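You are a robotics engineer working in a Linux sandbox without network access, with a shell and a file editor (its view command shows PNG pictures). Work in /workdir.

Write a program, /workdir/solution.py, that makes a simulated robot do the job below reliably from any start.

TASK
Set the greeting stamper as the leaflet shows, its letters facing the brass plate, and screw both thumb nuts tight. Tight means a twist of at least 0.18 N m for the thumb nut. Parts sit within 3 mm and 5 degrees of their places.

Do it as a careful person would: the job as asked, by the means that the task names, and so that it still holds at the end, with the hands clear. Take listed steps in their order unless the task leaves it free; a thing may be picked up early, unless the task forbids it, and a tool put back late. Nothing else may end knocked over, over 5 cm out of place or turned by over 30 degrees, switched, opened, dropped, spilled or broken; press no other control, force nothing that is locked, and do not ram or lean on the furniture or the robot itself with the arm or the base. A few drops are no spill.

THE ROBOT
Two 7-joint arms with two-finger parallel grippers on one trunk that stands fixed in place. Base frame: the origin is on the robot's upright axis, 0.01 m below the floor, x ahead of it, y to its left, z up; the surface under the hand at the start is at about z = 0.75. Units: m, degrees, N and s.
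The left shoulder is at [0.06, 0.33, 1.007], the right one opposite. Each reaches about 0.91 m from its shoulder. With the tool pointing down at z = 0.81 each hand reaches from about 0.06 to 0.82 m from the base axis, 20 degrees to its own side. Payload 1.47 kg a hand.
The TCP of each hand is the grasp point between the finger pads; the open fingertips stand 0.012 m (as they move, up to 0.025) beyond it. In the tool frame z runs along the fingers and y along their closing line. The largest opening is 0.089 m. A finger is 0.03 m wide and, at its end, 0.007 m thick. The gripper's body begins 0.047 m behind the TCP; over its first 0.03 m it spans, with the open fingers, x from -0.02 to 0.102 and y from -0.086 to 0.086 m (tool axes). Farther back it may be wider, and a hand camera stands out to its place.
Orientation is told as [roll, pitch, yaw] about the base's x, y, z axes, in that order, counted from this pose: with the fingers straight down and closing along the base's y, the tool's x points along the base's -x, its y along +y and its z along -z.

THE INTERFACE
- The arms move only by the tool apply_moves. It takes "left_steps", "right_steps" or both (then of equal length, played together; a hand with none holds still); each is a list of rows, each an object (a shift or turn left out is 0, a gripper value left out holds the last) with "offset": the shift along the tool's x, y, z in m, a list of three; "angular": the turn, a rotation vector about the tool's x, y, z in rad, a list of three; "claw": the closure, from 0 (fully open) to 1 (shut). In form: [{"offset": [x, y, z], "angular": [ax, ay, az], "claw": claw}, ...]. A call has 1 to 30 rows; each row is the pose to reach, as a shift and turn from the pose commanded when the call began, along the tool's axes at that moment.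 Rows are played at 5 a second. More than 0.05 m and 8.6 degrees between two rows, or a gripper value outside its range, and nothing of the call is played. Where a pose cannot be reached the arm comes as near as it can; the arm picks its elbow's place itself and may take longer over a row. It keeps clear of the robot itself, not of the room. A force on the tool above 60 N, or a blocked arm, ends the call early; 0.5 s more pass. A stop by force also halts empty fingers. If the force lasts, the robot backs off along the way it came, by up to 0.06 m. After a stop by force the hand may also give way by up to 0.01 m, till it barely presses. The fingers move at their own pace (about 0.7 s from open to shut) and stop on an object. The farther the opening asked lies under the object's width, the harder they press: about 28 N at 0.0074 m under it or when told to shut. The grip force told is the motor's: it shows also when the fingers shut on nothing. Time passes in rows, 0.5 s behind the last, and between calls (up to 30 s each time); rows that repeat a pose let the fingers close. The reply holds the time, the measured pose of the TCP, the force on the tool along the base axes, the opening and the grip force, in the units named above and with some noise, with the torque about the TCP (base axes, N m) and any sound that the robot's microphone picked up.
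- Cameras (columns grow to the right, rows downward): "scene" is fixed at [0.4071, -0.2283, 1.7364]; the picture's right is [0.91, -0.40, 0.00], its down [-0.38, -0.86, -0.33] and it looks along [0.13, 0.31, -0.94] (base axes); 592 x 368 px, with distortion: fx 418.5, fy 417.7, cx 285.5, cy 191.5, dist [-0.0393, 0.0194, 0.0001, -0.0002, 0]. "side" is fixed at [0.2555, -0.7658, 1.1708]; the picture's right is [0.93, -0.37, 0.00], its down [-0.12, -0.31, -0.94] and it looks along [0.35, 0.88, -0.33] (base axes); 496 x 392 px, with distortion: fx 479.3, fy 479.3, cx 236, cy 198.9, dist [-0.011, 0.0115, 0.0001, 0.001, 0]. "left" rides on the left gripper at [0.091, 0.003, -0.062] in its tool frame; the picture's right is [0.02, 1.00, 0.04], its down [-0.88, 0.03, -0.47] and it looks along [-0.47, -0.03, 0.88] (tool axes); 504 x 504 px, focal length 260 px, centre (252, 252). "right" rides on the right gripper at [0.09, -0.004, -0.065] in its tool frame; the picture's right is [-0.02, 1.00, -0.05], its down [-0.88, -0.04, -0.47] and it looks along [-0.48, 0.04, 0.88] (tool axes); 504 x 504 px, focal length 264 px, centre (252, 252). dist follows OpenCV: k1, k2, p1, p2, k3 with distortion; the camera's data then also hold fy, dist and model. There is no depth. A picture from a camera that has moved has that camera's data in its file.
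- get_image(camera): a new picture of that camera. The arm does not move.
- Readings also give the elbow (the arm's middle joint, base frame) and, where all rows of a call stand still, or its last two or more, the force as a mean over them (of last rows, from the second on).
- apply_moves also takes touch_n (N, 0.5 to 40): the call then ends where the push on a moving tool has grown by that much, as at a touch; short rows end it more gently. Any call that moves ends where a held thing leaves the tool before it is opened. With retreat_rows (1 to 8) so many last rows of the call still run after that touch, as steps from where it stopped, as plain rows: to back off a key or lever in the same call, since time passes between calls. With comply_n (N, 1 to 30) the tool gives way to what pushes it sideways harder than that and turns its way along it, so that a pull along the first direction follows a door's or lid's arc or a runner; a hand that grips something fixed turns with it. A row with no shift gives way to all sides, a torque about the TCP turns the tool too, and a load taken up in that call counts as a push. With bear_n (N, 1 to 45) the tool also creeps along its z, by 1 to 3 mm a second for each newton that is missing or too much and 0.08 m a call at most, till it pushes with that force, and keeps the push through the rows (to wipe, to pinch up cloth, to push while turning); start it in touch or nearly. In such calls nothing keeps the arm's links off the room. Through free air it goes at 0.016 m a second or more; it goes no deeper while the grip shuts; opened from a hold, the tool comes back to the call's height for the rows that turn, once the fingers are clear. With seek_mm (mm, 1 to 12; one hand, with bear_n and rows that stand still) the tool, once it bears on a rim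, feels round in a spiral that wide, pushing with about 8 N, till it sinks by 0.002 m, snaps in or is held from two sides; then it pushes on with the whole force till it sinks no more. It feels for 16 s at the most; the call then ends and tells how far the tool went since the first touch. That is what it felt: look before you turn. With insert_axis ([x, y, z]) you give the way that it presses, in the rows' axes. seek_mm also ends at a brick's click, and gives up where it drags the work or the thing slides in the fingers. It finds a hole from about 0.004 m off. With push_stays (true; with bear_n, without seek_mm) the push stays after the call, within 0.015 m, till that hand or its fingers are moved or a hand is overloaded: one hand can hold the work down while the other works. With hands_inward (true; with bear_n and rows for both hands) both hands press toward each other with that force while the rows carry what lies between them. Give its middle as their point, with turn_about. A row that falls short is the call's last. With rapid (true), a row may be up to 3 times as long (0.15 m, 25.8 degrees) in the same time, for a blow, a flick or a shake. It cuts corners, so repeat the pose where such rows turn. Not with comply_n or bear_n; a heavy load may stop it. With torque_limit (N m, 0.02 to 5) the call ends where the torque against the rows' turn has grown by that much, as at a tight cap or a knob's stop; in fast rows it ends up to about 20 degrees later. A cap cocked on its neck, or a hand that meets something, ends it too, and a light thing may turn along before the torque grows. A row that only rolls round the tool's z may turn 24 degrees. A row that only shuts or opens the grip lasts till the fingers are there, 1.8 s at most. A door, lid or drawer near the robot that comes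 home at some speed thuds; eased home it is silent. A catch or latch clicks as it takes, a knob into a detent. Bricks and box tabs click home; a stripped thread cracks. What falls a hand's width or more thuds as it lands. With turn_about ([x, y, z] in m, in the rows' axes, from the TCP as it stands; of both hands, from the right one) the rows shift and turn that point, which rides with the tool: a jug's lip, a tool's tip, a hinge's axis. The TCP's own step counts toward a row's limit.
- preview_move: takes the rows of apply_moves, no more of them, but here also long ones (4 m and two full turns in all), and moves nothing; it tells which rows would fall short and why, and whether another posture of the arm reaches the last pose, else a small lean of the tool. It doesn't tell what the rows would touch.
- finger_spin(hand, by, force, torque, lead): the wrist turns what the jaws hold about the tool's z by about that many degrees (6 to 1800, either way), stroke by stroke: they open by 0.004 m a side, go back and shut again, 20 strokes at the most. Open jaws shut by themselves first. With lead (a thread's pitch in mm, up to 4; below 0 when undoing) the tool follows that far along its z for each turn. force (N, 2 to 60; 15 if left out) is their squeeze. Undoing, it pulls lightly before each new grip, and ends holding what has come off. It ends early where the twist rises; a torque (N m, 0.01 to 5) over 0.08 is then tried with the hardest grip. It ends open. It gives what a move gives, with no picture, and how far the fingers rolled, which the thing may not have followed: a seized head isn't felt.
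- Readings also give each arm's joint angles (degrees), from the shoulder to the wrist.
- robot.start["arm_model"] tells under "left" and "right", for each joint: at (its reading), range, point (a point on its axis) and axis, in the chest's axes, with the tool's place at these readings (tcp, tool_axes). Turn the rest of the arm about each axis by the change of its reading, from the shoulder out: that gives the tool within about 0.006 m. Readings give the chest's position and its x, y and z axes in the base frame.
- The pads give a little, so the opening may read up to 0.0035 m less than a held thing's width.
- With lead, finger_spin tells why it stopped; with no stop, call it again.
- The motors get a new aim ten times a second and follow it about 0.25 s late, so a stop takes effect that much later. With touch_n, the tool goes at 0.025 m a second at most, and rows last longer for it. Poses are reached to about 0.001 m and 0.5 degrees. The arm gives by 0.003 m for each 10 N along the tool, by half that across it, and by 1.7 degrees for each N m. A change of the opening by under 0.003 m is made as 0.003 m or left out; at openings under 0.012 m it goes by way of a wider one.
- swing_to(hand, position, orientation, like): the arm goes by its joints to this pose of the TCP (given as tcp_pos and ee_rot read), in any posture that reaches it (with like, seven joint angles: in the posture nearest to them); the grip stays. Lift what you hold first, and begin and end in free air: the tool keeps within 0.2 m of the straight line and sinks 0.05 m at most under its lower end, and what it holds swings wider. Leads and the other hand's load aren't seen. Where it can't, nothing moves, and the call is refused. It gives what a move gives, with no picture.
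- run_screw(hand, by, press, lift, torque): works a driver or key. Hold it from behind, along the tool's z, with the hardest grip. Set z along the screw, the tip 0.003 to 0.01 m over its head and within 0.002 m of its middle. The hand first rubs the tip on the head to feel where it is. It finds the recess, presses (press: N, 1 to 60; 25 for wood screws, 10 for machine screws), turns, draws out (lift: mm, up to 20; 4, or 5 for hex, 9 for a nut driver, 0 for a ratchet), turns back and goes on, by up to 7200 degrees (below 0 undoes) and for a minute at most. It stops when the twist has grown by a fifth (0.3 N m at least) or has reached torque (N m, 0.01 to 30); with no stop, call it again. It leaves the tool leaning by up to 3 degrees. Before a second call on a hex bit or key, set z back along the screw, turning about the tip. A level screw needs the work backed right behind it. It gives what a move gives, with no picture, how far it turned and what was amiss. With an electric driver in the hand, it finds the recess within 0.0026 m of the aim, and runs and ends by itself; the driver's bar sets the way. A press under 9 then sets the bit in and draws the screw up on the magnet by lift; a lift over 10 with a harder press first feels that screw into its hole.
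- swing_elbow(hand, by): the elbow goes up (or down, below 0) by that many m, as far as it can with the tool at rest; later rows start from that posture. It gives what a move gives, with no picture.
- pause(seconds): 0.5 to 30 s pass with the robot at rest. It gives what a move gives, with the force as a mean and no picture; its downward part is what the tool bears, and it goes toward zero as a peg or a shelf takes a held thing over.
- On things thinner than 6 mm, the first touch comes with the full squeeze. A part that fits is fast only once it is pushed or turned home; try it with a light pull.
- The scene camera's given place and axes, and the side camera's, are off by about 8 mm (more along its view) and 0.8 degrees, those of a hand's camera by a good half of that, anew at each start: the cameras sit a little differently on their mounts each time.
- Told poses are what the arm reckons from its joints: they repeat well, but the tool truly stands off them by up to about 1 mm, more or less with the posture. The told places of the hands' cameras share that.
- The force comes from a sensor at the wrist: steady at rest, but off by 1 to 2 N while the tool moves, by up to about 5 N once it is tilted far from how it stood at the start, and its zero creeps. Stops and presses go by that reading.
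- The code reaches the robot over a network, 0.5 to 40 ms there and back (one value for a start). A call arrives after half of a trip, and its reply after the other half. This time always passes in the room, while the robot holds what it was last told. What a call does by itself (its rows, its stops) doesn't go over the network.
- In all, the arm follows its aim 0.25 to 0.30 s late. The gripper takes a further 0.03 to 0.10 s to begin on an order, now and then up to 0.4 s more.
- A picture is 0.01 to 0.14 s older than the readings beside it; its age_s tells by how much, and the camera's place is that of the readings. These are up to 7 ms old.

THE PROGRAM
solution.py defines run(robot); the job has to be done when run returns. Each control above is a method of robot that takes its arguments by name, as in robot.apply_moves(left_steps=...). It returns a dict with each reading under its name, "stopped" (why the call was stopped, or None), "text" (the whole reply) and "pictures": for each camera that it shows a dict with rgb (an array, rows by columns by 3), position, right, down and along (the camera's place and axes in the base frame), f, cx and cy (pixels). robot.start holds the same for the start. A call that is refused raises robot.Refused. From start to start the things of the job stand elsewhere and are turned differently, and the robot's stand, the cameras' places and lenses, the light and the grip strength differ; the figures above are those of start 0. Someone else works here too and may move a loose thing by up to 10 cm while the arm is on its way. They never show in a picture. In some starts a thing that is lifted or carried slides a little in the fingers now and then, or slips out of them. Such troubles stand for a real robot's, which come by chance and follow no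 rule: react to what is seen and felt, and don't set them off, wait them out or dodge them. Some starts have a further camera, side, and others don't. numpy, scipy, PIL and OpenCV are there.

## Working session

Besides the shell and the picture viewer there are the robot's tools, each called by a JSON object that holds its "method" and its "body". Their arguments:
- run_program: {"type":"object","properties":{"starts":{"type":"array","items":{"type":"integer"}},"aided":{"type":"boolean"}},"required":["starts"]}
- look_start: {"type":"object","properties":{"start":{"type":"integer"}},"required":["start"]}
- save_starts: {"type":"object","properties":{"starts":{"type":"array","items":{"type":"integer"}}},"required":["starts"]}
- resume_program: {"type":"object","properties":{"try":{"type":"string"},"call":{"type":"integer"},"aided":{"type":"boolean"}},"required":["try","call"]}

Start 0 reads:
clock: 0.0
left_tcp_pos: [0.3781, 0.2671, 1.1071]
left_ee_rot: [0.0, 0.0, 0.0]
left_force: [0.0, 0.0, 0.0]
left_moment: [0.0, 0.0, 0.0]
left_width: 0.0887
left_finger_force: 0.0
left_joint angles: [64.2, -39.0, -34.8, 120.0, -21.1, 93.3, -145.4]
left_elbow: [0.0211, 0.479, 1.262]
right_tcp_pos: [0.4398, -0.1442, 1.0398]
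right_ee_rot: [0.0, 0.0, 0.0]
right_force: [0.0, 0.0, 0.0]
right_moment: [0.0, 0.0, 0.0]
right_width: 0.0887
right_finger_force: 0.1
right_joint angles: [65.8, -13.8, -35.6, 116.5, -8.2, 74.9, -146.8]
right_elbow: [0.076, -0.368, 1.3021]
chest position: [-0.0, 0.0002, 1.0072]
chest axes: [[1.0, 0.0, 0.0], [0.0, 1.0, 0.0], [0.0, 0.0, 1.0]]
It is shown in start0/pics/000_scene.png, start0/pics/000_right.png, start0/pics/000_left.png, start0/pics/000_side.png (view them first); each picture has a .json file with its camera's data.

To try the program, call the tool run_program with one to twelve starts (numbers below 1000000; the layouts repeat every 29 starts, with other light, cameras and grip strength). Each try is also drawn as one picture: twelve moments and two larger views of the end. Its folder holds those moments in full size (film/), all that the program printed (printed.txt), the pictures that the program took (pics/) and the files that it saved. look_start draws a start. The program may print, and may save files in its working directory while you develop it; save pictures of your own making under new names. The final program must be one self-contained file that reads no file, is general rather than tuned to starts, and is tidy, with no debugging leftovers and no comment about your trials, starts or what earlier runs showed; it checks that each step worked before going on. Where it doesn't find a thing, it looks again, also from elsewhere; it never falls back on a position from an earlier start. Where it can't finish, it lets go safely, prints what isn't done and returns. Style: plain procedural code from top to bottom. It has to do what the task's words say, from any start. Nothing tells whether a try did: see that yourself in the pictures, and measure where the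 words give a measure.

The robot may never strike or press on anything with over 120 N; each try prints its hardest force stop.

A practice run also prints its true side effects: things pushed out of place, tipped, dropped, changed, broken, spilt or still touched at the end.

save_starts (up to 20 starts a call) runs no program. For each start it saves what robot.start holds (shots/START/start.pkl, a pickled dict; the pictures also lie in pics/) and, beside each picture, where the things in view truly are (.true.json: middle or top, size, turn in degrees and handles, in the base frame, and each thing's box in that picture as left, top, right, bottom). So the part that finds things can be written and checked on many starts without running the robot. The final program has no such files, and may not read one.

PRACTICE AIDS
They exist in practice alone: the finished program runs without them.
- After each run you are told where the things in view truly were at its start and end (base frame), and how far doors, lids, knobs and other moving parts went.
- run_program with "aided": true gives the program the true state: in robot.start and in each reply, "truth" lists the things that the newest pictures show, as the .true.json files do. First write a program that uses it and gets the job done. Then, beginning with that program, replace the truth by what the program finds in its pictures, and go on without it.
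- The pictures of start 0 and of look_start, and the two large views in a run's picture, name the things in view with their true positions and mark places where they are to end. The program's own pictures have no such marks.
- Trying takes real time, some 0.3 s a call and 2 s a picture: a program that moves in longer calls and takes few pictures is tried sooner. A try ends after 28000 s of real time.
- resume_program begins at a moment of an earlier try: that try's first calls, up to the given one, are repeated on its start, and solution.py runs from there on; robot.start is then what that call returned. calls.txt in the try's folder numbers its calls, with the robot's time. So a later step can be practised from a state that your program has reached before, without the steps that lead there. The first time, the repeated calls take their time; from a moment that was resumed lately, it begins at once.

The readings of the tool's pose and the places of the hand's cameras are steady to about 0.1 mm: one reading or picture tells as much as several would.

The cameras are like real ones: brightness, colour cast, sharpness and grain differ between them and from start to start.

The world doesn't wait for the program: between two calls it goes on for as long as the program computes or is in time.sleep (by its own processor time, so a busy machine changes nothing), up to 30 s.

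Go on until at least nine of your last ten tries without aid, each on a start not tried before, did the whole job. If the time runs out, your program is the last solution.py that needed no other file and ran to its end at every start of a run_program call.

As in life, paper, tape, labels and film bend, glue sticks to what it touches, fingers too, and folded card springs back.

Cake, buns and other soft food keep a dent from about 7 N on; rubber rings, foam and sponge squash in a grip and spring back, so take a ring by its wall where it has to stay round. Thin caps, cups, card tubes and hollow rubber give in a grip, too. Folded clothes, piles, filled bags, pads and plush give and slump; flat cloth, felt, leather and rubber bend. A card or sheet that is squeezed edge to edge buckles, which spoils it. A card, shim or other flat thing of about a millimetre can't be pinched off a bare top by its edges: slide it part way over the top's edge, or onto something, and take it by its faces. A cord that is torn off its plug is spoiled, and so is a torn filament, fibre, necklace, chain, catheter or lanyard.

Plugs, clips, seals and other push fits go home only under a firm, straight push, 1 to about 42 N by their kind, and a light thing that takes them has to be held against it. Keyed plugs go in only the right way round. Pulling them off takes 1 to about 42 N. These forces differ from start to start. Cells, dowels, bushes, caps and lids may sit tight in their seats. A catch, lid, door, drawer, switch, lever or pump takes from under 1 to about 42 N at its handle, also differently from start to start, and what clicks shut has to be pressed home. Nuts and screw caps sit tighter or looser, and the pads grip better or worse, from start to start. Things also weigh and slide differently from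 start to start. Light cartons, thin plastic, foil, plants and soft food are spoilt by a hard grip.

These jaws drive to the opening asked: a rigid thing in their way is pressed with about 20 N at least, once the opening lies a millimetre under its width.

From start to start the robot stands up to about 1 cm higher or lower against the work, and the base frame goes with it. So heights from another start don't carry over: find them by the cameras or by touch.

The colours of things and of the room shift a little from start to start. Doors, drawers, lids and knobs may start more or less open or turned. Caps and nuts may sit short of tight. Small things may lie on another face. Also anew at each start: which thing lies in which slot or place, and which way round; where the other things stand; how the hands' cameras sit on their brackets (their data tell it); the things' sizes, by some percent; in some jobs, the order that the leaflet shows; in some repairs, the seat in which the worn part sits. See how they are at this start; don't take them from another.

```bash
cd /workdir; ls -laR . | head -50; for f in start0/pics/*.json; do echo $f; cat $f; echo; done; nproc; free -g; python3 -V
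```

```text
.:
total 16
drwxr-xr-x  4 agent agent 4096 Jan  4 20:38 .
drwxr-xr-x 22 root  root  4096 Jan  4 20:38 ..
drwxr-xr-x  2 agent agent 4096 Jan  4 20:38 pics
drwxr-xr-x  3 agent agent 4096 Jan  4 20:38 start0

./pics:
total 8
drwxr-xr-x 2 agent agent 4096 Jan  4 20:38 .
drwxr-xr-x 4 agent agent 4096 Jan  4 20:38 ..

./start0:
total 12
drwxr-xr-x 3 agent agent 4096 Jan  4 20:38 .
drwxr-xr-x 4 agent agent 4096 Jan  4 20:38 ..
drwxr-xr-x 2 agent agent 4096 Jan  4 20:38 pics

./start0/pics:
total 1352
drwxr-xr-x 2 agent agent   4096 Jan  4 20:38 .
drwxr-xr-x 3 agent agent   4096 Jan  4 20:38 ..
-rw-r--r-- 1 agent agent    198 Jan  1  1970 000_left.json
-rw-r--r-- 1 agent agent 378204 Jan  1  1970 000_left.png
-rw-r--r-- 1 agent agent    199 Jan  1  1970 000_right.json
-rw-r--r-- 1 agent agent 382555 Jan  1  1970 000_right.png
-rw-r--r-- 1 agent agent    278 Jan  1  1970 000_scene.json
-rw-r--r-- 1 agent agent 324561 Jan  1  1970 000_scene.png
-rw-r--r-- 1 agent agent    275 Jan  1  1970 000_side.json
-rw-r--r-- 1 agent agent 262275 Jan  1  1970 000_side.png
start0/pics/000_left.json
{"position": [0.2871, 0.2714, 1.1688], "right": [-0.0165, 0.9992, -0.0389], "down": [0.881, 0.0331, 0.472], "along": [0.4728, -0.0265, -0.8807], "f": 260.5, "cx": 252.0, "cy": 252.0, "age_s": 0.082}
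start0/pics/000_right.json
{"position": [0.3496, -0.1495, 1.1023], "right": [0.0214, 0.9985, 0.0513], "down": [0.8788, -0.0433, 0.4752], "along": [0.4767, 0.0349, -0.8783], "f": 263.8, "cx": 252.0, "cy": 252.0, "age_s": 0.096}
start0/pics/000_scene.json
{"position": [0.4071, -0.2283, 1.7364], "right": [0.9149, -0.4037, 0.0], "down": [-0.3806, -0.8625, -0.3335], "along": [0.1347, 0.3051, -0.9427], "f": 418.5, "cx": 285.5, "cy": 191.5, "fy": 417.7, "dist": [-0.0393, 0.0194, 0.0001, -0.0002, 0], "model": "radial", "age_s": 0.075}
start0/pics/000_side.json
{"position": [0.2555, -0.7658, 1.1708], "right": [0.9282, -0.3722, 0.0], "down": [-0.1236, -0.3083, -0.9432], "along": [0.3511, 0.8755, -0.3321], "f": 479.3, "cx": 236.0, "cy": 198.9, "fy": 479.3, "dist": [-0.011, 0.0115, 0.0001, 0.001, 0], "model": "radial", "age_s": 0.069}
2
               total        used        free      shared  buff/cache   available
Mem:               3           0           3           0           0           3
Swap:              0           0           0
Python 3.13.15
```

View /workdir/start0/pics/000_scene.png

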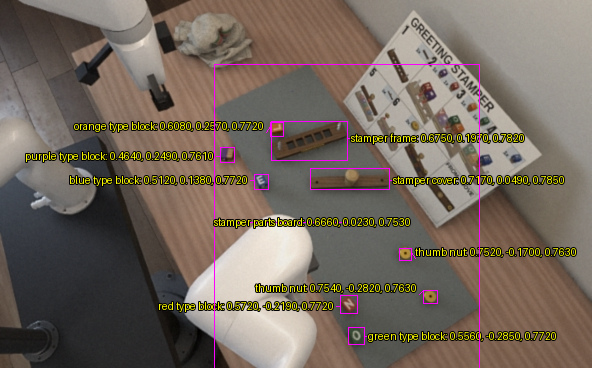

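View /workdir/start0/pics/000_right.png

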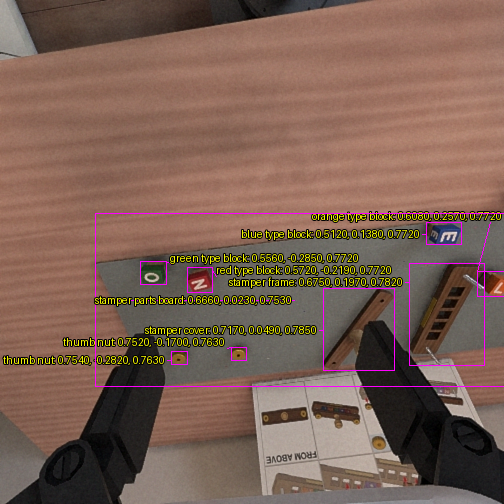

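View /workdir/start0/pics/000_left.png

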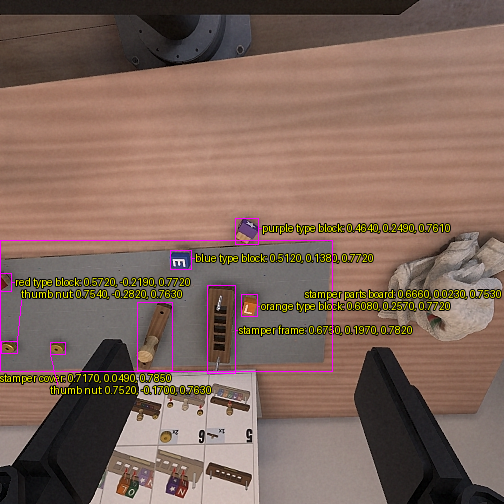

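View /workdir/start0/pics/000_side.png

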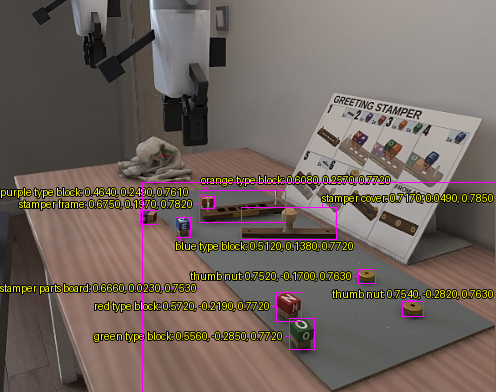

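{"method": "save_starts", "body": {"starts": [0,1,2,3,4,5,6,7,8,9,10,11,12,13,14,15,16,17,18,19]}}

```text
shots/0: start.pkl, pics/000_scene.true.json, pics/000_right.true.json, pics/000_left.true.json, pics/000_side.true.json
shots/1: start.pkl, pics/000_scene.true.json, pics/000_right.true.json, pics/000_left.true.json, pics/000_side.true.json
shots/2: start.pkl, pics/000_scene.true.json, pics/000_right.true.json, pics/000_left.true.json, pics/000_side.true.json
shots/3: start.pkl, pics/000_scene.true.json, pics/000_right.true.json, pics/000_left.true.json, pics/000_side.true.json
shots/4: start.pkl, pics/000_scene.true.json, pics/000_right.true.json, pics/000_left.true.json, pics/000_side.true.json
shots/5: start.pkl, pics/000_scene.true.json, pics/000_right.true.json, pics/000_left.true.json, pics/000_side.true.json
shots/6: start.pkl, pics/000_scene.true.json, pics/000_right.true.json, pics/000_left.true.json, pics/000_side.true.json
shots/7: start.pkl, pics/000_scene.true.json, pics/000_right.true.json, pics/000_left.true.json, pics/000_side.true.json
shots/8: start.pkl, pics/000_scene.true.json, pics/000_right.true.json, pics/000_left.true.json, pics/000_side.true.json
shots/9: start.pkl, pics/000_scene.true.json, pics/000_right.true.json, pics/000_left.true.json, pics/000_side.true.json
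shots/10: start.pkl, pics/000_scene.true.json, pics/000_right.true.json, pics/000_left.true.json, pics/000_side.true.json
shots/11: start.pkl, pics/000_scene.true.json, pics/000_right.true.json, pics/000_left.true.json, pics/000_side.true.json
shots/12: start.pkl, pics/000_scene.true.json, pics/000_right.true.json, pics/000_left.true.json, pics/000_side.true.json
shots/13: start.pkl, pics/000_scene.true.json, pics/000_right.true.json, pics/000_left.true.json, pics/000_side.true.json
shots/14: start.pkl, pics/000_scene.true.json, pics/000_right.true.json, pics/000_left.true.json, pics/000_side.true.json
shots/15: start.pkl, pics/000_scene.true.json, pics/000_right.true.json, pics/000_left.true.json, pics/000_side.true.json
shots/16: start.pkl, pics/000_scene.true.json, pics/000_right.true.json, pics/000_left.true.json, pics/000_side.true.json
shots/17: start.pkl, pics/000_scene.true.json, pics/000_right.true.json, pics/000_left.true.json, pics/000_side.true.json
shots/18: start.pkl, pics/000_scene.true.json, pics/000_right.true.json, pics/000_left.true.json, pics/000_side.true.json
shots/19: start.pkl, pics/000_scene.true.json, pics/000_right.true.json, pics/000_left.true.json, pics/000_side.true.json
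```

```bash
cd /workdir; ls -R shots | head -40; cat shots/0/pics/*scene.true.json; python3 -c "
import pickle
d=pickle.load(open('shots/0/start.pkl','rb'))
for k,v in d.items():
    if k!='pictures': print(k,repr(v))
print({k:list(v.keys()) for k,v in d['pictures'].items()})
"; pip list 2>/dev/null
```

```text
shots:
0
1
10
11
12
13
14
15
16
17
18
19
2
3
4
5
6
7
8
9

shots/0:
pics
start.pkl

shots/0/pics:
000_left.json
000_left.png
000_left.true.json
000_right.json
000_right.png
000_right.true.json
000_scene.json
000_scene.png
000_scene.true.json
000_side.json
000_side.png
000_side.true.json

{"time_s": 0.0, "things": [{"name": "stamper frame", "centre": [0.675, 0.197, 0.782], "size": [0.199, 0.049, 0.053], "yaw": -4.0, "tilt": 0, "foot_top_z": [0.756, 0.809], "box": [271, 121, 347, 160]}, {"name": "red type block", "centre": [0.572, -0.219, 0.772], "size": [0.023, 0.03, 0.032], "yaw": 14.0, "tilt": 0, "foot_top_z": [0.756, 0.788], "box": [340, 295, 357, 313]}, {"name": "purple type block", "centre": [0.464, 0.249, 0.761], "size": [0.023, 0.03, 0.032], "yaw": -32.0, "tilt": 90, "foot_top_z": [0.75, 0.773], "box": [220, 147, 234, 162]}, {"name": "green type block", "centre": [0.556, -0.285, 0.772], "size": [0.023, 0.03, 0.032], "yaw": -3.0, "tilt": 0, "foot_top_z": [0.756, 0.788], "box": [348, 327, 364, 344]}, {"name": "orange type block", "centre": [0.608, 0.257, 0.772], "size": [0.023, 0.03, 0.032], "yaw": 77.0, "tilt": 0, "foot_top_z": [0.756, 0.788], "box": [270, 122, 283, 136]}, {"name": "blue type block", "centre": [0.512, 0.138, 0.772], "size": [0.023, 0.03, 0.032], "yaw": 0.0, "tilt": 0, "foot_top_z": [0.756, 0.788], "box": [254, 174, 268, 189]}, {"name": "stamper cover", "centre": [0.717, 0.049, 0.785], "size": [0.199, 0.032, 0.059], "yaw": -23.0, "tilt": 0, "foot_top_z":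 [0.756, 0.815], "box": [310, 168, 389, 189]}, {"name": "thumb nut", "centre": [0.752, -0.17, 0.763], "size": [0.028, 0.028, 0.014], "yaw": -96.0, "tilt": 0, "foot_top_z": [0.756, 0.769], "box": [399, 248, 411, 260]}, {"name": "thumb nut", "centre": [0.754, -0.282, 0.763], "size": [0.028, 0.028, 0.014], "yaw": -148.0, "tilt": 0, "foot_top_z": [0.756, 0.769], "box": [423, 290, 437, 303]}, {"name": "stamper parts board", "centre": [0.666, 0.023, 0.753], "size": [0.78, 0.304, 0.006], "yaw": -85.0, "tilt": 0, "foot_top_z": [0.75, 0.756], "box": [214, 64, 479, 378]}]}stopped None
text 'clock: 0.0\nleft_tcp_pos: [0.3781, 0.2671, 1.1071]\nleft_ee_rot: [0.0, 0.0, 0.0]\nleft_force: [0.0, 0.0, 0.0]\nleft_moment: [0.0, 0.0, 0.0]\nleft_width: 0.0887\nleft_finger_force: 0.0\nleft_joint angles: [64.2, -39.0, -34.8, 120.0, -21.1, 93.3, -145.4]\nleft_elbow: [0.0211, 0.479, 1.262]\nright_tcp_pos: [0.4398, -0.1442, 1.0398]\nright_ee_rot: [0.0, 0.0, 0.0]\nright_force: [0.0, 0.0, 0.0]\nright_moment: [0.0, 0.0, 0.0]\nright_width: 0.0887\nright_finger_force: 0.1\nright_joint angles: [65.8, -13.8, -35.6, 116.5, -8.2, 74.9, -146.8]\nright_elbow: [0.076, -0.368, 1.3021]\nchest position: [-0.0, 0.0002, 1.0072]\nchest axes: [[1.0, 0.0, 0.0], [0.0, 1.0, 0.0], [0.0, 0.0, 1.0]]'
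clock 0.0
left_tcp_pos [0.3781, 0.2671, 1.1071]
left_ee_rot [0.0, 0.0, 0.0]
left_force [0.0, 0.0, 0.0]
left_moment [0.0, 0.0, 0.0]
left_width 0.0887
left_finger_force 0.0
left_joint angles [64.2, -39.0, -34.8, 120.0, -21.1, 93.3, -145.4]
left_elbow [0.0211, 0.479, 1.262]
right_tcp_pos [0.4398, -0.1442, 1.0398]
right_ee_rot [0.0, 0.0, 0.0]
right_force [0.0, 0.0, 0.0]
right_moment [0.0, 0.0, 0.0]
right_width 0.0887
right_finger_force 0.1
right_joint angles [65.8, -13.8, -35.6, 116.5, -8.2, 74.9, -146.8]
right_elbow [0.076, -0.368, 1.3021]
chest position [-0.0, 0.0002, 1.0072]
chest axes [[1.0, 0.0, 0.0], [0.0, 1.0, 0.0], [0.0, 0.0, 1.0]]
arm_model {'left': {'at': [64.22, -38.97, -34.81, 120.03, -21.09, 93.32, -145.43], 'range': [[-175.0, 175.0], [-116.0, 118.0], [-175.0, 175.0], [-3.0, 181.0], [-175.0, 175.0], [-95.0, 178.0], [-175.0, 175.0]], 'point': [[0.06, 0.33, 0.0], [0.06, 0.33, 0.0], [-0.0201, 0.4959, 0.2278], [0.0214, 0.4788, 0.2549], [0.3154, 0.3102, 0.347], [0.3154, 0.3102, 0.347], [0.378, 0.2671, 0.25]], 'axis': [[0.0, 0.0, -1.0], [0.9005, 0.4349, 0.0], [0.2735, -0.5663, -0.7775], [0.5463, 0.7568, -0.359], [-0.8223, 0.5661, -0.058], [0.567, 0.8237, 0.0002], [-0.0002, -0.0001, 1.0]], 'slides': [False, False, False, False, False, False, False], 'tcp': [0.3781, 0.2672, 0.1002], 'tool_axes': [[-1.0, -0.0004, -0.0002], [-0.0004, 1.0, 0.0001], [0.0002, 0.0001, -1.0]]}, 'right': {'at': [65.84, -13.77, -35.63, 116.51, -8.24, 74.88, -146.84], 'range': [[-175.0, 175.0], [-116.0, 118.0], [-175.0, 175.0], [-3.0, 181.0], [-175.0, 175.0], [-95.0, 178.0], [-175.0, 175.0]], 'point': [[0.06, -0.33, 0.0], [0.06, -0.33, 0.0], [0.0315, -0.3936, 0.2846], [0.0763, -0.3683, 0.2947], [0.376, -0.1859, 0.2796], [0.376, -0.1859, 0.2796], [0.4396, -0.1443, 0.1826]], 'axis': [[0.0, 0.0, 1.0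], [-0.9124, 0.4094, 0.0], [-0.0974, -0.2172, 0.9713], [-0.5099, 0.849, 0.1387], [0.8083, 0.528, -0.2604], [-0.5468, 0.8372, 0.0003], [0.0002, 0.0005, -1.0]], 'slides': [False, False, False, False, False, False, False], 'tcp': [0.4397, -0.1442, 0.0328], 'tool_axes': [[-1.0, 0.0001, -0.0002], [0.0001, 1.0, 0.0005], [0.0002, 0.0005, -1.0]]}}
{'scene': ['position', 'right', 'down', 'along', 'f', 'cx', 'cy', 'fy', 'dist', 'model', 'age_s', 'rgb'], 'right': ['position', 'right', 'down', 'along', 'f', 'cx', 'cy', 'age_s', 'rgb'], 'left': ['position', 'right', 'down', 'along', 'f', 'cx', 'cy', 'age_s', 'rgb'], 'side': ['position', 'right', 'down', 'along', 'f', 'cx', 'cy', 'fy', 'dist', 'model', 'age_s', 'rgb']}
```

{"method": "save_starts", "body": {"starts": [20,21,22,23,24,25,26,27,28,29,30,31,32,33,34,35,36,37,38,39]}}

```text
shots/20: start.pkl, pics/000_scene.true.json, pics/000_right.true.json, pics/000_left.true.json, pics/000_side.true.json
shots/21: start.pkl, pics/000_scene.true.json, pics/000_right.true.json, pics/000_left.true.json, pics/000_side.true.json
shots/22: start.pkl, pics/000_scene.true.json, pics/000_right.true.json, pics/000_left.true.json, pics/000_side.true.json
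shots/23: start.pkl, pics/000_scene.true.json, pics/000_right.true.json, pics/000_left.true.json, pics/000_side.true.json
shots/24: start.pkl, pics/000_scene.true.json, pics/000_right.true.json, pics/000_left.true.json, pics/000_side.true.json
shots/25: start.pkl, pics/000_scene.true.json, pics/000_right.true.json, pics/000_left.true.json, pics/000_side.true.json
shots/26: start.pkl, pics/000_scene.true.json, pics/000_right.true.json, pics/000_left.true.json, pics/000_side.true.json
shots/27: start.pkl, pics/000_scene.true.json, pics/000_right.true.json, pics/000_left.true.json, pics/000_side.true.json
shots/28: start.pkl, pics/000_scene.true.json, pics/000_right.true.json, pics/000_left.true.json, pics/000_side.true.json
shots/29: start.pkl, pics/000_scene.true.json, pics/000_right.true.json, pics/000_left.true.json, pics/000_side.true.json
shots/30: start.pkl, pics/000_scene.true.json, pics/000_right.true.json, pics/000_left.true.json, pics/000_side.true.json
shots/31: start.pkl, pics/000_scene.true.json, pics/000_right.true.json, pics/000_left.true.json, pics/000_side.true.json
shots/32: start.pkl, pics/000_scene.true.json, pics/000_right.true.json, pics/000_left.true.json, pics/000_side.true.json
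shots/33: start.pkl, pics/000_scene.true.json, pics/000_right.true.json, pics/000_left.true.json, pics/000_side.true.json
shots/34: start.pkl, pics/000_scene.true.json, pics/000_right.true.json, pics/000_left.true.json, pics/000_side.true.json
shots/35: start.pkl, pics/000_scene.true.json, pics/000_right.true.json, pics/000_left.true.json, pics/000_side.true.json
shots/36: start.pkl, pics/000_scene.true.json, pics/000_right.true.json, pics/000_left.true.json, pics/000_side.true.json
shots/37: start.pkl, pics/000_scene.true.json, pics/000_right.true.json, pics/000_left.true.json, pics/000_side.true.json
shots/38: start.pkl, pics/000_scene.true.json, pics/000_right.true.json, pics/000_left.true.json, pics/000_side.true.json
shots/39: start.pkl, pics/000_scene.true.json, pics/000_right.true.json, pics/000_left.true.json, pics/000_side.true.json
```

```bash
cd /workdir; python3 -c "
import cv2,numpy,scipy,PIL;print(cv2.__version__,numpy.__version__,scipy.__version__,PIL.__version__)
import pkgutil
print([m.name for m in pkgutil.iter_modules() if 'site' in str(m.module_finder) or 'dist' in str(m.module_finder)])"; which gcc g++ cc
mkdir -p v; cat > mont.py <<'E'
import cv2,numpy as np
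def mont(ims,n,out,labels=None):
    h=max(i.shape[0] for i in ims);w=max(i.shape[1] for i in ims)
    r=(len(ims)+n-1)//n
    M=np.zeros((r*h,n*w,3),np.uint8)
    for k,i in enumerate(ims):
        M[k//n*h:k//n*h+i.shape[0],k%n*w:k%n*w+i.shape[1]]=i
        if labels: cv2.putText(M,str(labels[k]),(k%n*w+3,k//n*h+14),0,0.5,(0,255,255),1)
    cv2.imwrite(out,M)
E
python3 -c "
from mont import *
import json
mont([cv2.imread(f'shots/{i}/pics/000_scene.png') for i in range(12)],3,'v/a.png',list(range(12)))
im=cv2.imread('shots/0/pics/000_scene.png')[0:240,320:560]
im2=cv2.imread('shots/0/pics/000_side.png')[60:300,250:490]
mont([cv2.resize(i,None,fx=4,fy=4,interpolation=cv2.INTER_CUBIC) for i in (im,im2)],2,'v/b.png')
import glob
for i in range(40):
    T={}
    for f in glob.glob(f'shots/{i}/pics/*.true.json'):
        for t in json.load(open(f))['things']: T[(t['name'],tuple(t['centre']))]=t
    print(i,len(T))
    if i<8 or i==29:
      for k,t in sorted(T.items()): print('   ',t['name'],t['centre'],t['size'],t['yaw'],t['tilt'],t['foot_top_z'],t.get('handles',''))
"
```

```text
4.12.0 2.3.5 1.16.1 12.3.0
['OpenGL', 'PIL', 'absl', 'etils', 'fsspec', 'glfw', 'importlib_resources', 'mujoco', 'numpy', 'scipy', 'typing_extensions', 'zipp']
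0 10
    blue type block [0.512, 0.138, 0.772] [0.023, 0.03, 0.032] 0.0 0 [0.756, 0.788] 
    green type block [0.556, -0.285, 0.772] [0.023, 0.03, 0.032] -3.0 0 [0.756, 0.788] 
    orange type block [0.608, 0.257, 0.772] [0.023, 0.03, 0.032] 77.0 0 [0.756, 0.788] 
    purple type block [0.464, 0.249, 0.761] [0.023, 0.03, 0.032] -32.0 90 [0.75, 0.773] 
    red type block [0.572, -0.219, 0.772] [0.023, 0.03, 0.032] 14.0 0 [0.756, 0.788] 
    stamper cover [0.717, 0.049, 0.785] [0.199, 0.032, 0.059] -23.0 0 [0.756, 0.815] 
    stamper frame [0.675, 0.197, 0.782] [0.199, 0.049, 0.053] -4.0 0 [0.756, 0.809] 
    stamper parts board [0.666, 0.023, 0.753] [0.78, 0.304, 0.006] -85.0 0 [0.75, 0.756] 
    thumb nut [0.752, -0.17, 0.763] [0.028, 0.028, 0.014] -96.0 0 [0.756, 0.769] 
    thumb nut [0.754, -0.282, 0.763] [0.028, 0.028, 0.014] -148.0 0 [0.756, 0.769] 
1 10
    blue type block [0.486, 0.154, 0.761] [0.023, 0.029, 0.031] -80.0 0 [0.746, 0.777] 
    green type block [0.742, 0.311, 0.767] [0.023, 0.029, 0.031] -160.0 0 [0.751, 0.783] 
    orange type block [0.635, -0.293, 0.767] [0.023, 0.029, 0.031] 172.0 0 [0.751, 0.783] 
    purple type block [0.571, 0.253, 0.767] [0.023, 0.029, 0.031] 103.0 0 [0.751, 0.783] 
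    red type block [0.585, -0.204, 0.767] [0.023, 0.029, 0.031] -136.0 0 [0.751, 0.783] 
    stamper cover [0.767, 0.069, 0.78] [0.193, 0.031, 0.058] 102.0 0 [0.751, 0.809] 
    stamper frame [0.664, 0.001, 0.777] [0.193, 0.047, 0.051] -84.0 0 [0.751, 0.803] 
    stamper parts board [0.702, 0.027, 0.749] [0.769, 0.294, 0.006] -86.0 0 [0.746, 0.751] 
    thumb nut [0.662, -0.195, 0.758] [0.027, 0.027, 0.013] -100.0 0 [0.751, 0.765] 
    thumb nut [0.822, -0.127, 0.758] [0.027, 0.027, 0.013] 142.0 0 [0.751, 0.765] 
2 10
    blue type block [0.545, 0.119, 0.766] [0.023, 0.029, 0.032] -152.0 0 [0.75, 0.782] 
    green type block [0.555, -0.145, 0.766] [0.023, 0.029, 0.032] -158.0 0 [0.75, 0.782] 
    orange type block [0.496, -0.372, 0.766] [0.023, 0.029, 0.032] 53.0 0 [0.75, 0.782] 
    purple type block [0.56, -0.068, 0.766] [0.023, 0.029, 0.032] -129.0 0 [0.75, 0.782] 
    red type block [0.619, 0.148, 0.766] [0.023, 0.029, 0.032] 133.0 0 [0.75, 0.782] 
    stamper cover [0.771, 0.083, 0.78] [0.198, 0.032, 0.059] 98.0 0 [0.75, 0.809] 
    stamper frame [0.674, 0.053, 0.776] [0.198, 0.048, 0.053] 84.0 0 [0.75, 0.803] 
    stamper parts board [0.659, -0.072, 0.747] [0.791, 0.306, 0.006] -95.0 0 [0.744, 0.75] 
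    thumb nut [0.627, -0.14, 0.757] [0.027, 0.027, 0.014] 12.0 0 [0.75, 0.764] 
    thumb nut [0.72, -0.316, 0.757] [0.027, 0.027, 0.014] -153.0 0 [0.75, 0.764] 
3 10
    blue type block [0.564, -0.091, 0.752] [0.022, 0.028, 0.03] 24.0 0 [0.737, 0.767] 
    green type block [0.657, 0.312, 0.752] [0.022, 0.028, 0.03] 115.0 0 [0.737, 0.767] 
    orange type block [0.536, -0.215, 0.752] [0.022, 0.028, 0.03] -32.0 0 [0.737, 0.767] 
    purple type block [0.623, 0.107, 0.752] [0.022, 0.028, 0.03] -87.0 0 [0.737, 0.767] 
    red type block [0.779, 0.302, 0.752] [0.022, 0.028, 0.03] 163.0 0 [0.737, 0.767] 
    stamper cover [0.765, -0.078, 0.765] [0.186, 0.03, 0.055] 69.0 0 [0.737, 0.793] 
    stamper frame [0.743, 0.117, 0.762] [0.186, 0.045, 0.049] 63.0 0 [0.737, 0.787] 
    stamper parts board [0.727, 0.031, 0.734] [0.746, 0.291, 0.006] -105.0 0 [0.731, 0.737] 
    thumb nut [0.649, -0.224, 0.744] [0.026, 0.026, 0.013] -103.0 0 [0.737, 0.75] 
    thumb nut [0.729, -0.055, 0.744] [0.026, 0.026, 0.013] -104.0 0 [0.737, 0.75] 
4 9
    blue type block [0.532, 0.15, 0.764] [0.022, 0.028, 0.03] -129.0 0 [0.749, 0.779] 
    green type block [0.603, 0.292, 0.77] [0.022, 0.028, 0.03] -33.0 0 [0.755, 0.785] 
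    orange type block [0.569, -0.227, 0.77] [0.022, 0.028, 0.03] 42.0 0 [0.755, 0.785] 
    purple type block [0.738, 0.357, 0.77] [0.022, 0.028, 0.03] -89.0 0 [0.755, 0.785] 
    red type block [0.467, -0.063, 0.764] [0.022, 0.028, 0.03] -149.0 0 [0.749, 0.779] 
    stamper cover [0.813, 0.272, 0.783] [0.187, 0.03, 0.056] 79.0 0 [0.755, 0.811] 
    stamper frame [0.694, 0.175, 0.78] [0.187, 0.046, 0.05] 96.0 0 [0.755, 0.805] 
    thumb nut [0.696, -0.23, 0.761] [0.026, 0.026, 0.013] -123.0 0 [0.755, 0.768] 
    thumb nut [0.739, -0.013, 0.761] [0.026, 0.026, 0.013] 74.0 0 [0.755, 0.768] 
5 10
    blue type block [0.542, 0.091, 0.758] [0.022, 0.028, 0.03] 14.0 0 [0.743, 0.773] 
    green type block [0.671, 0.343, 0.758] [0.022, 0.028, 0.03] -39.0 0 [0.743, 0.773] 
    orange type block [0.545, -0.087, 0.758] [0.022, 0.028, 0.03] 79.0 0 [0.743, 0.773] 
    purple type block [0.403, 0.3, 0.752] [0.022, 0.028, 0.03] 68.0 0 [0.737, 0.767] 
    red type block [0.537, 0.034, 0.758] [0.022, 0.028, 0.03] -19.0 0 [0.743, 0.773] 
    stamper cover [0.724, 0.245, 0.77] [0.186, 0.03, 0.055] 81.0 0 [0.743, 0.798] 
    stamper frame [0.646, 0.166, 0.767] [0.186, 0.045, 0.049] -83.0 0 [0.743, 0.792] 
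    stamper parts board [0.677, 0.109, 0.74] [0.757, 0.299, 0.006] -86.0 0 [0.737, 0.743] 
    thumb nut [0.745, -0.193, 0.749] [0.026, 0.026, 0.013] -36.0 0 [0.743, 0.756] 
    thumb nut [0.761, -0.031, 0.749] [0.026, 0.026, 0.013] 144.0 0 [0.743, 0.756] 
6 10
    blue type block [0.483, -0.098, 0.758] [0.022, 0.029, 0.031] -83.0 0 [0.742, 0.773] 
    green type block [0.484, 0.046, 0.758] [0.022, 0.029, 0.031] -75.0 0 [0.742, 0.773] 
    orange type block [0.528, -0.039, 0.758] [0.022, 0.029, 0.031] -6.0 0 [0.742, 0.773] 
    purple type block [0.624, 0.256, 0.758] [0.022, 0.029, 0.031] 109.0 0 [0.742, 0.773] 
    red type block [0.374, -0.105, 0.752] [0.022, 0.029, 0.031] -59.0 0 [0.736, 0.768] 
    stamper cover [0.681, 0.032, 0.771] [0.192, 0.031, 0.057] -69.0 0 [0.742, 0.799] 
    stamper frame [0.583, 0.095, 0.768] [0.192, 0.047, 0.051] 76.0 0 [0.742, 0.793] 
    stamper parts board [0.622, 0.008, 0.739] [0.74, 0.294, 0.006] -92.0 0 [0.736, 0.742] 
    thumb nut [0.569, -0.316, 0.749] [0.027, 0.027, 0.013] -128.0 0 [0.742, 0.755] 
    thumb nut [0.667, -0.115, 0.749] [0.027, 0.027, 0.013] -46.0 0 [0.742, 0.755] 
7 10
    blue type block [0.495, -0.163, 0.764] [0.023, 0.029, 0.032] 81.0 0 [0.748, 0.78] 
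    green type block [0.676, 0.062, 0.769] [0.023, 0.029, 0.032] -153.0 0 [0.753, 0.785] 
    orange type block [0.498, -0.317, 0.769] [0.023, 0.029, 0.032] 125.0 0 [0.753, 0.785] 
    purple type block [0.582, 0.062, 0.769] [0.023, 0.029, 0.032] 144.0 0 [0.753, 0.785] 
    red type block [0.512, -0.239, 0.769] [0.023, 0.029, 0.032] -118.0 0 [0.753, 0.785] 
    stamper cover [0.768, -0.14, 0.783] [0.197, 0.031, 0.059] -92.0 0 [0.753, 0.812] 
    stamper frame [0.673, -0.124, 0.779] [0.197, 0.048, 0.052] 87.0 0 [0.753, 0.806] 
    stamper parts board [0.67, -0.198, 0.75] [0.766, 0.303, 0.006] -100.0 0 [0.748, 0.753] 
    thumb nut [0.669, -0.277, 0.76] [0.027, 0.027, 0.014] 121.0 0 [0.753, 0.767] 
    thumb nut [0.705, -0.472, 0.76] [0.027, 0.027, 0.014] -112.0 0 [0.753, 0.767] 
8 11
9 10
10 10
11 10
12 10
13 10
14 10
15 10
16 10
17 10
18 10
19 10
20 10
21 10
22 11
23 10
24 10
25 10
26 11
27 9
28 10
29 9
    blue type block [0.512, 0.138, 0.772] [0.023, 0.03, 0.032] 0.0 0 [0.756, 0.788] 
    green type block [0.556, -0.285, 0.772] [0.023, 0.03, 0.032] -3.0 0 [0.756, 0.788] 
    orange type block [0.608, 0.257, 0.772] [0.023, 0.03, 0.032] 77.0 0 [0.756, 0.788] 
    purple type block [0.453, 0.256, 0.761] [0.023, 0.03, 0.032] -32.0 90 [0.75, 0.773] 
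    red type block [0.572, -0.219, 0.772] [0.023, 0.03, 0.032] 14.0 0 [0.756, 0.788] 
    stamper cover [0.717, 0.049, 0.785] [0.199, 0.032, 0.059] -23.0 0 [0.756, 0.815] 
    stamper frame [0.675, 0.197, 0.782] [0.199, 0.049, 0.053] -4.0 0 [0.756, 0.809] 
    thumb nut [0.752, -0.17, 0.763] [0.028, 0.028, 0.014] -96.0 0 [0.756, 0.769] 
    thumb nut [0.754, -0.282, 0.763] [0.028, 0.028, 0.014] -148.0 0 [0.756, 0.769] 
30 10
31 10
32 10
33 10
34 10
35 10
36 10
37 10
38 10
39 10which: no gcc in (/usr/local/sbin:/usr/local/bin:/usr/sbin:/usr/bin:/sbin:/bin)
which: no g++ in (/usr/local/sbin:/usr/local/bin:/usr/sbin:/usr/bin:/sbin:/bin)
which: no cc in (/usr/local/sbin:/usr/local/bin:/usr/sbin:/usr/bin:/sbin:/bin)
```

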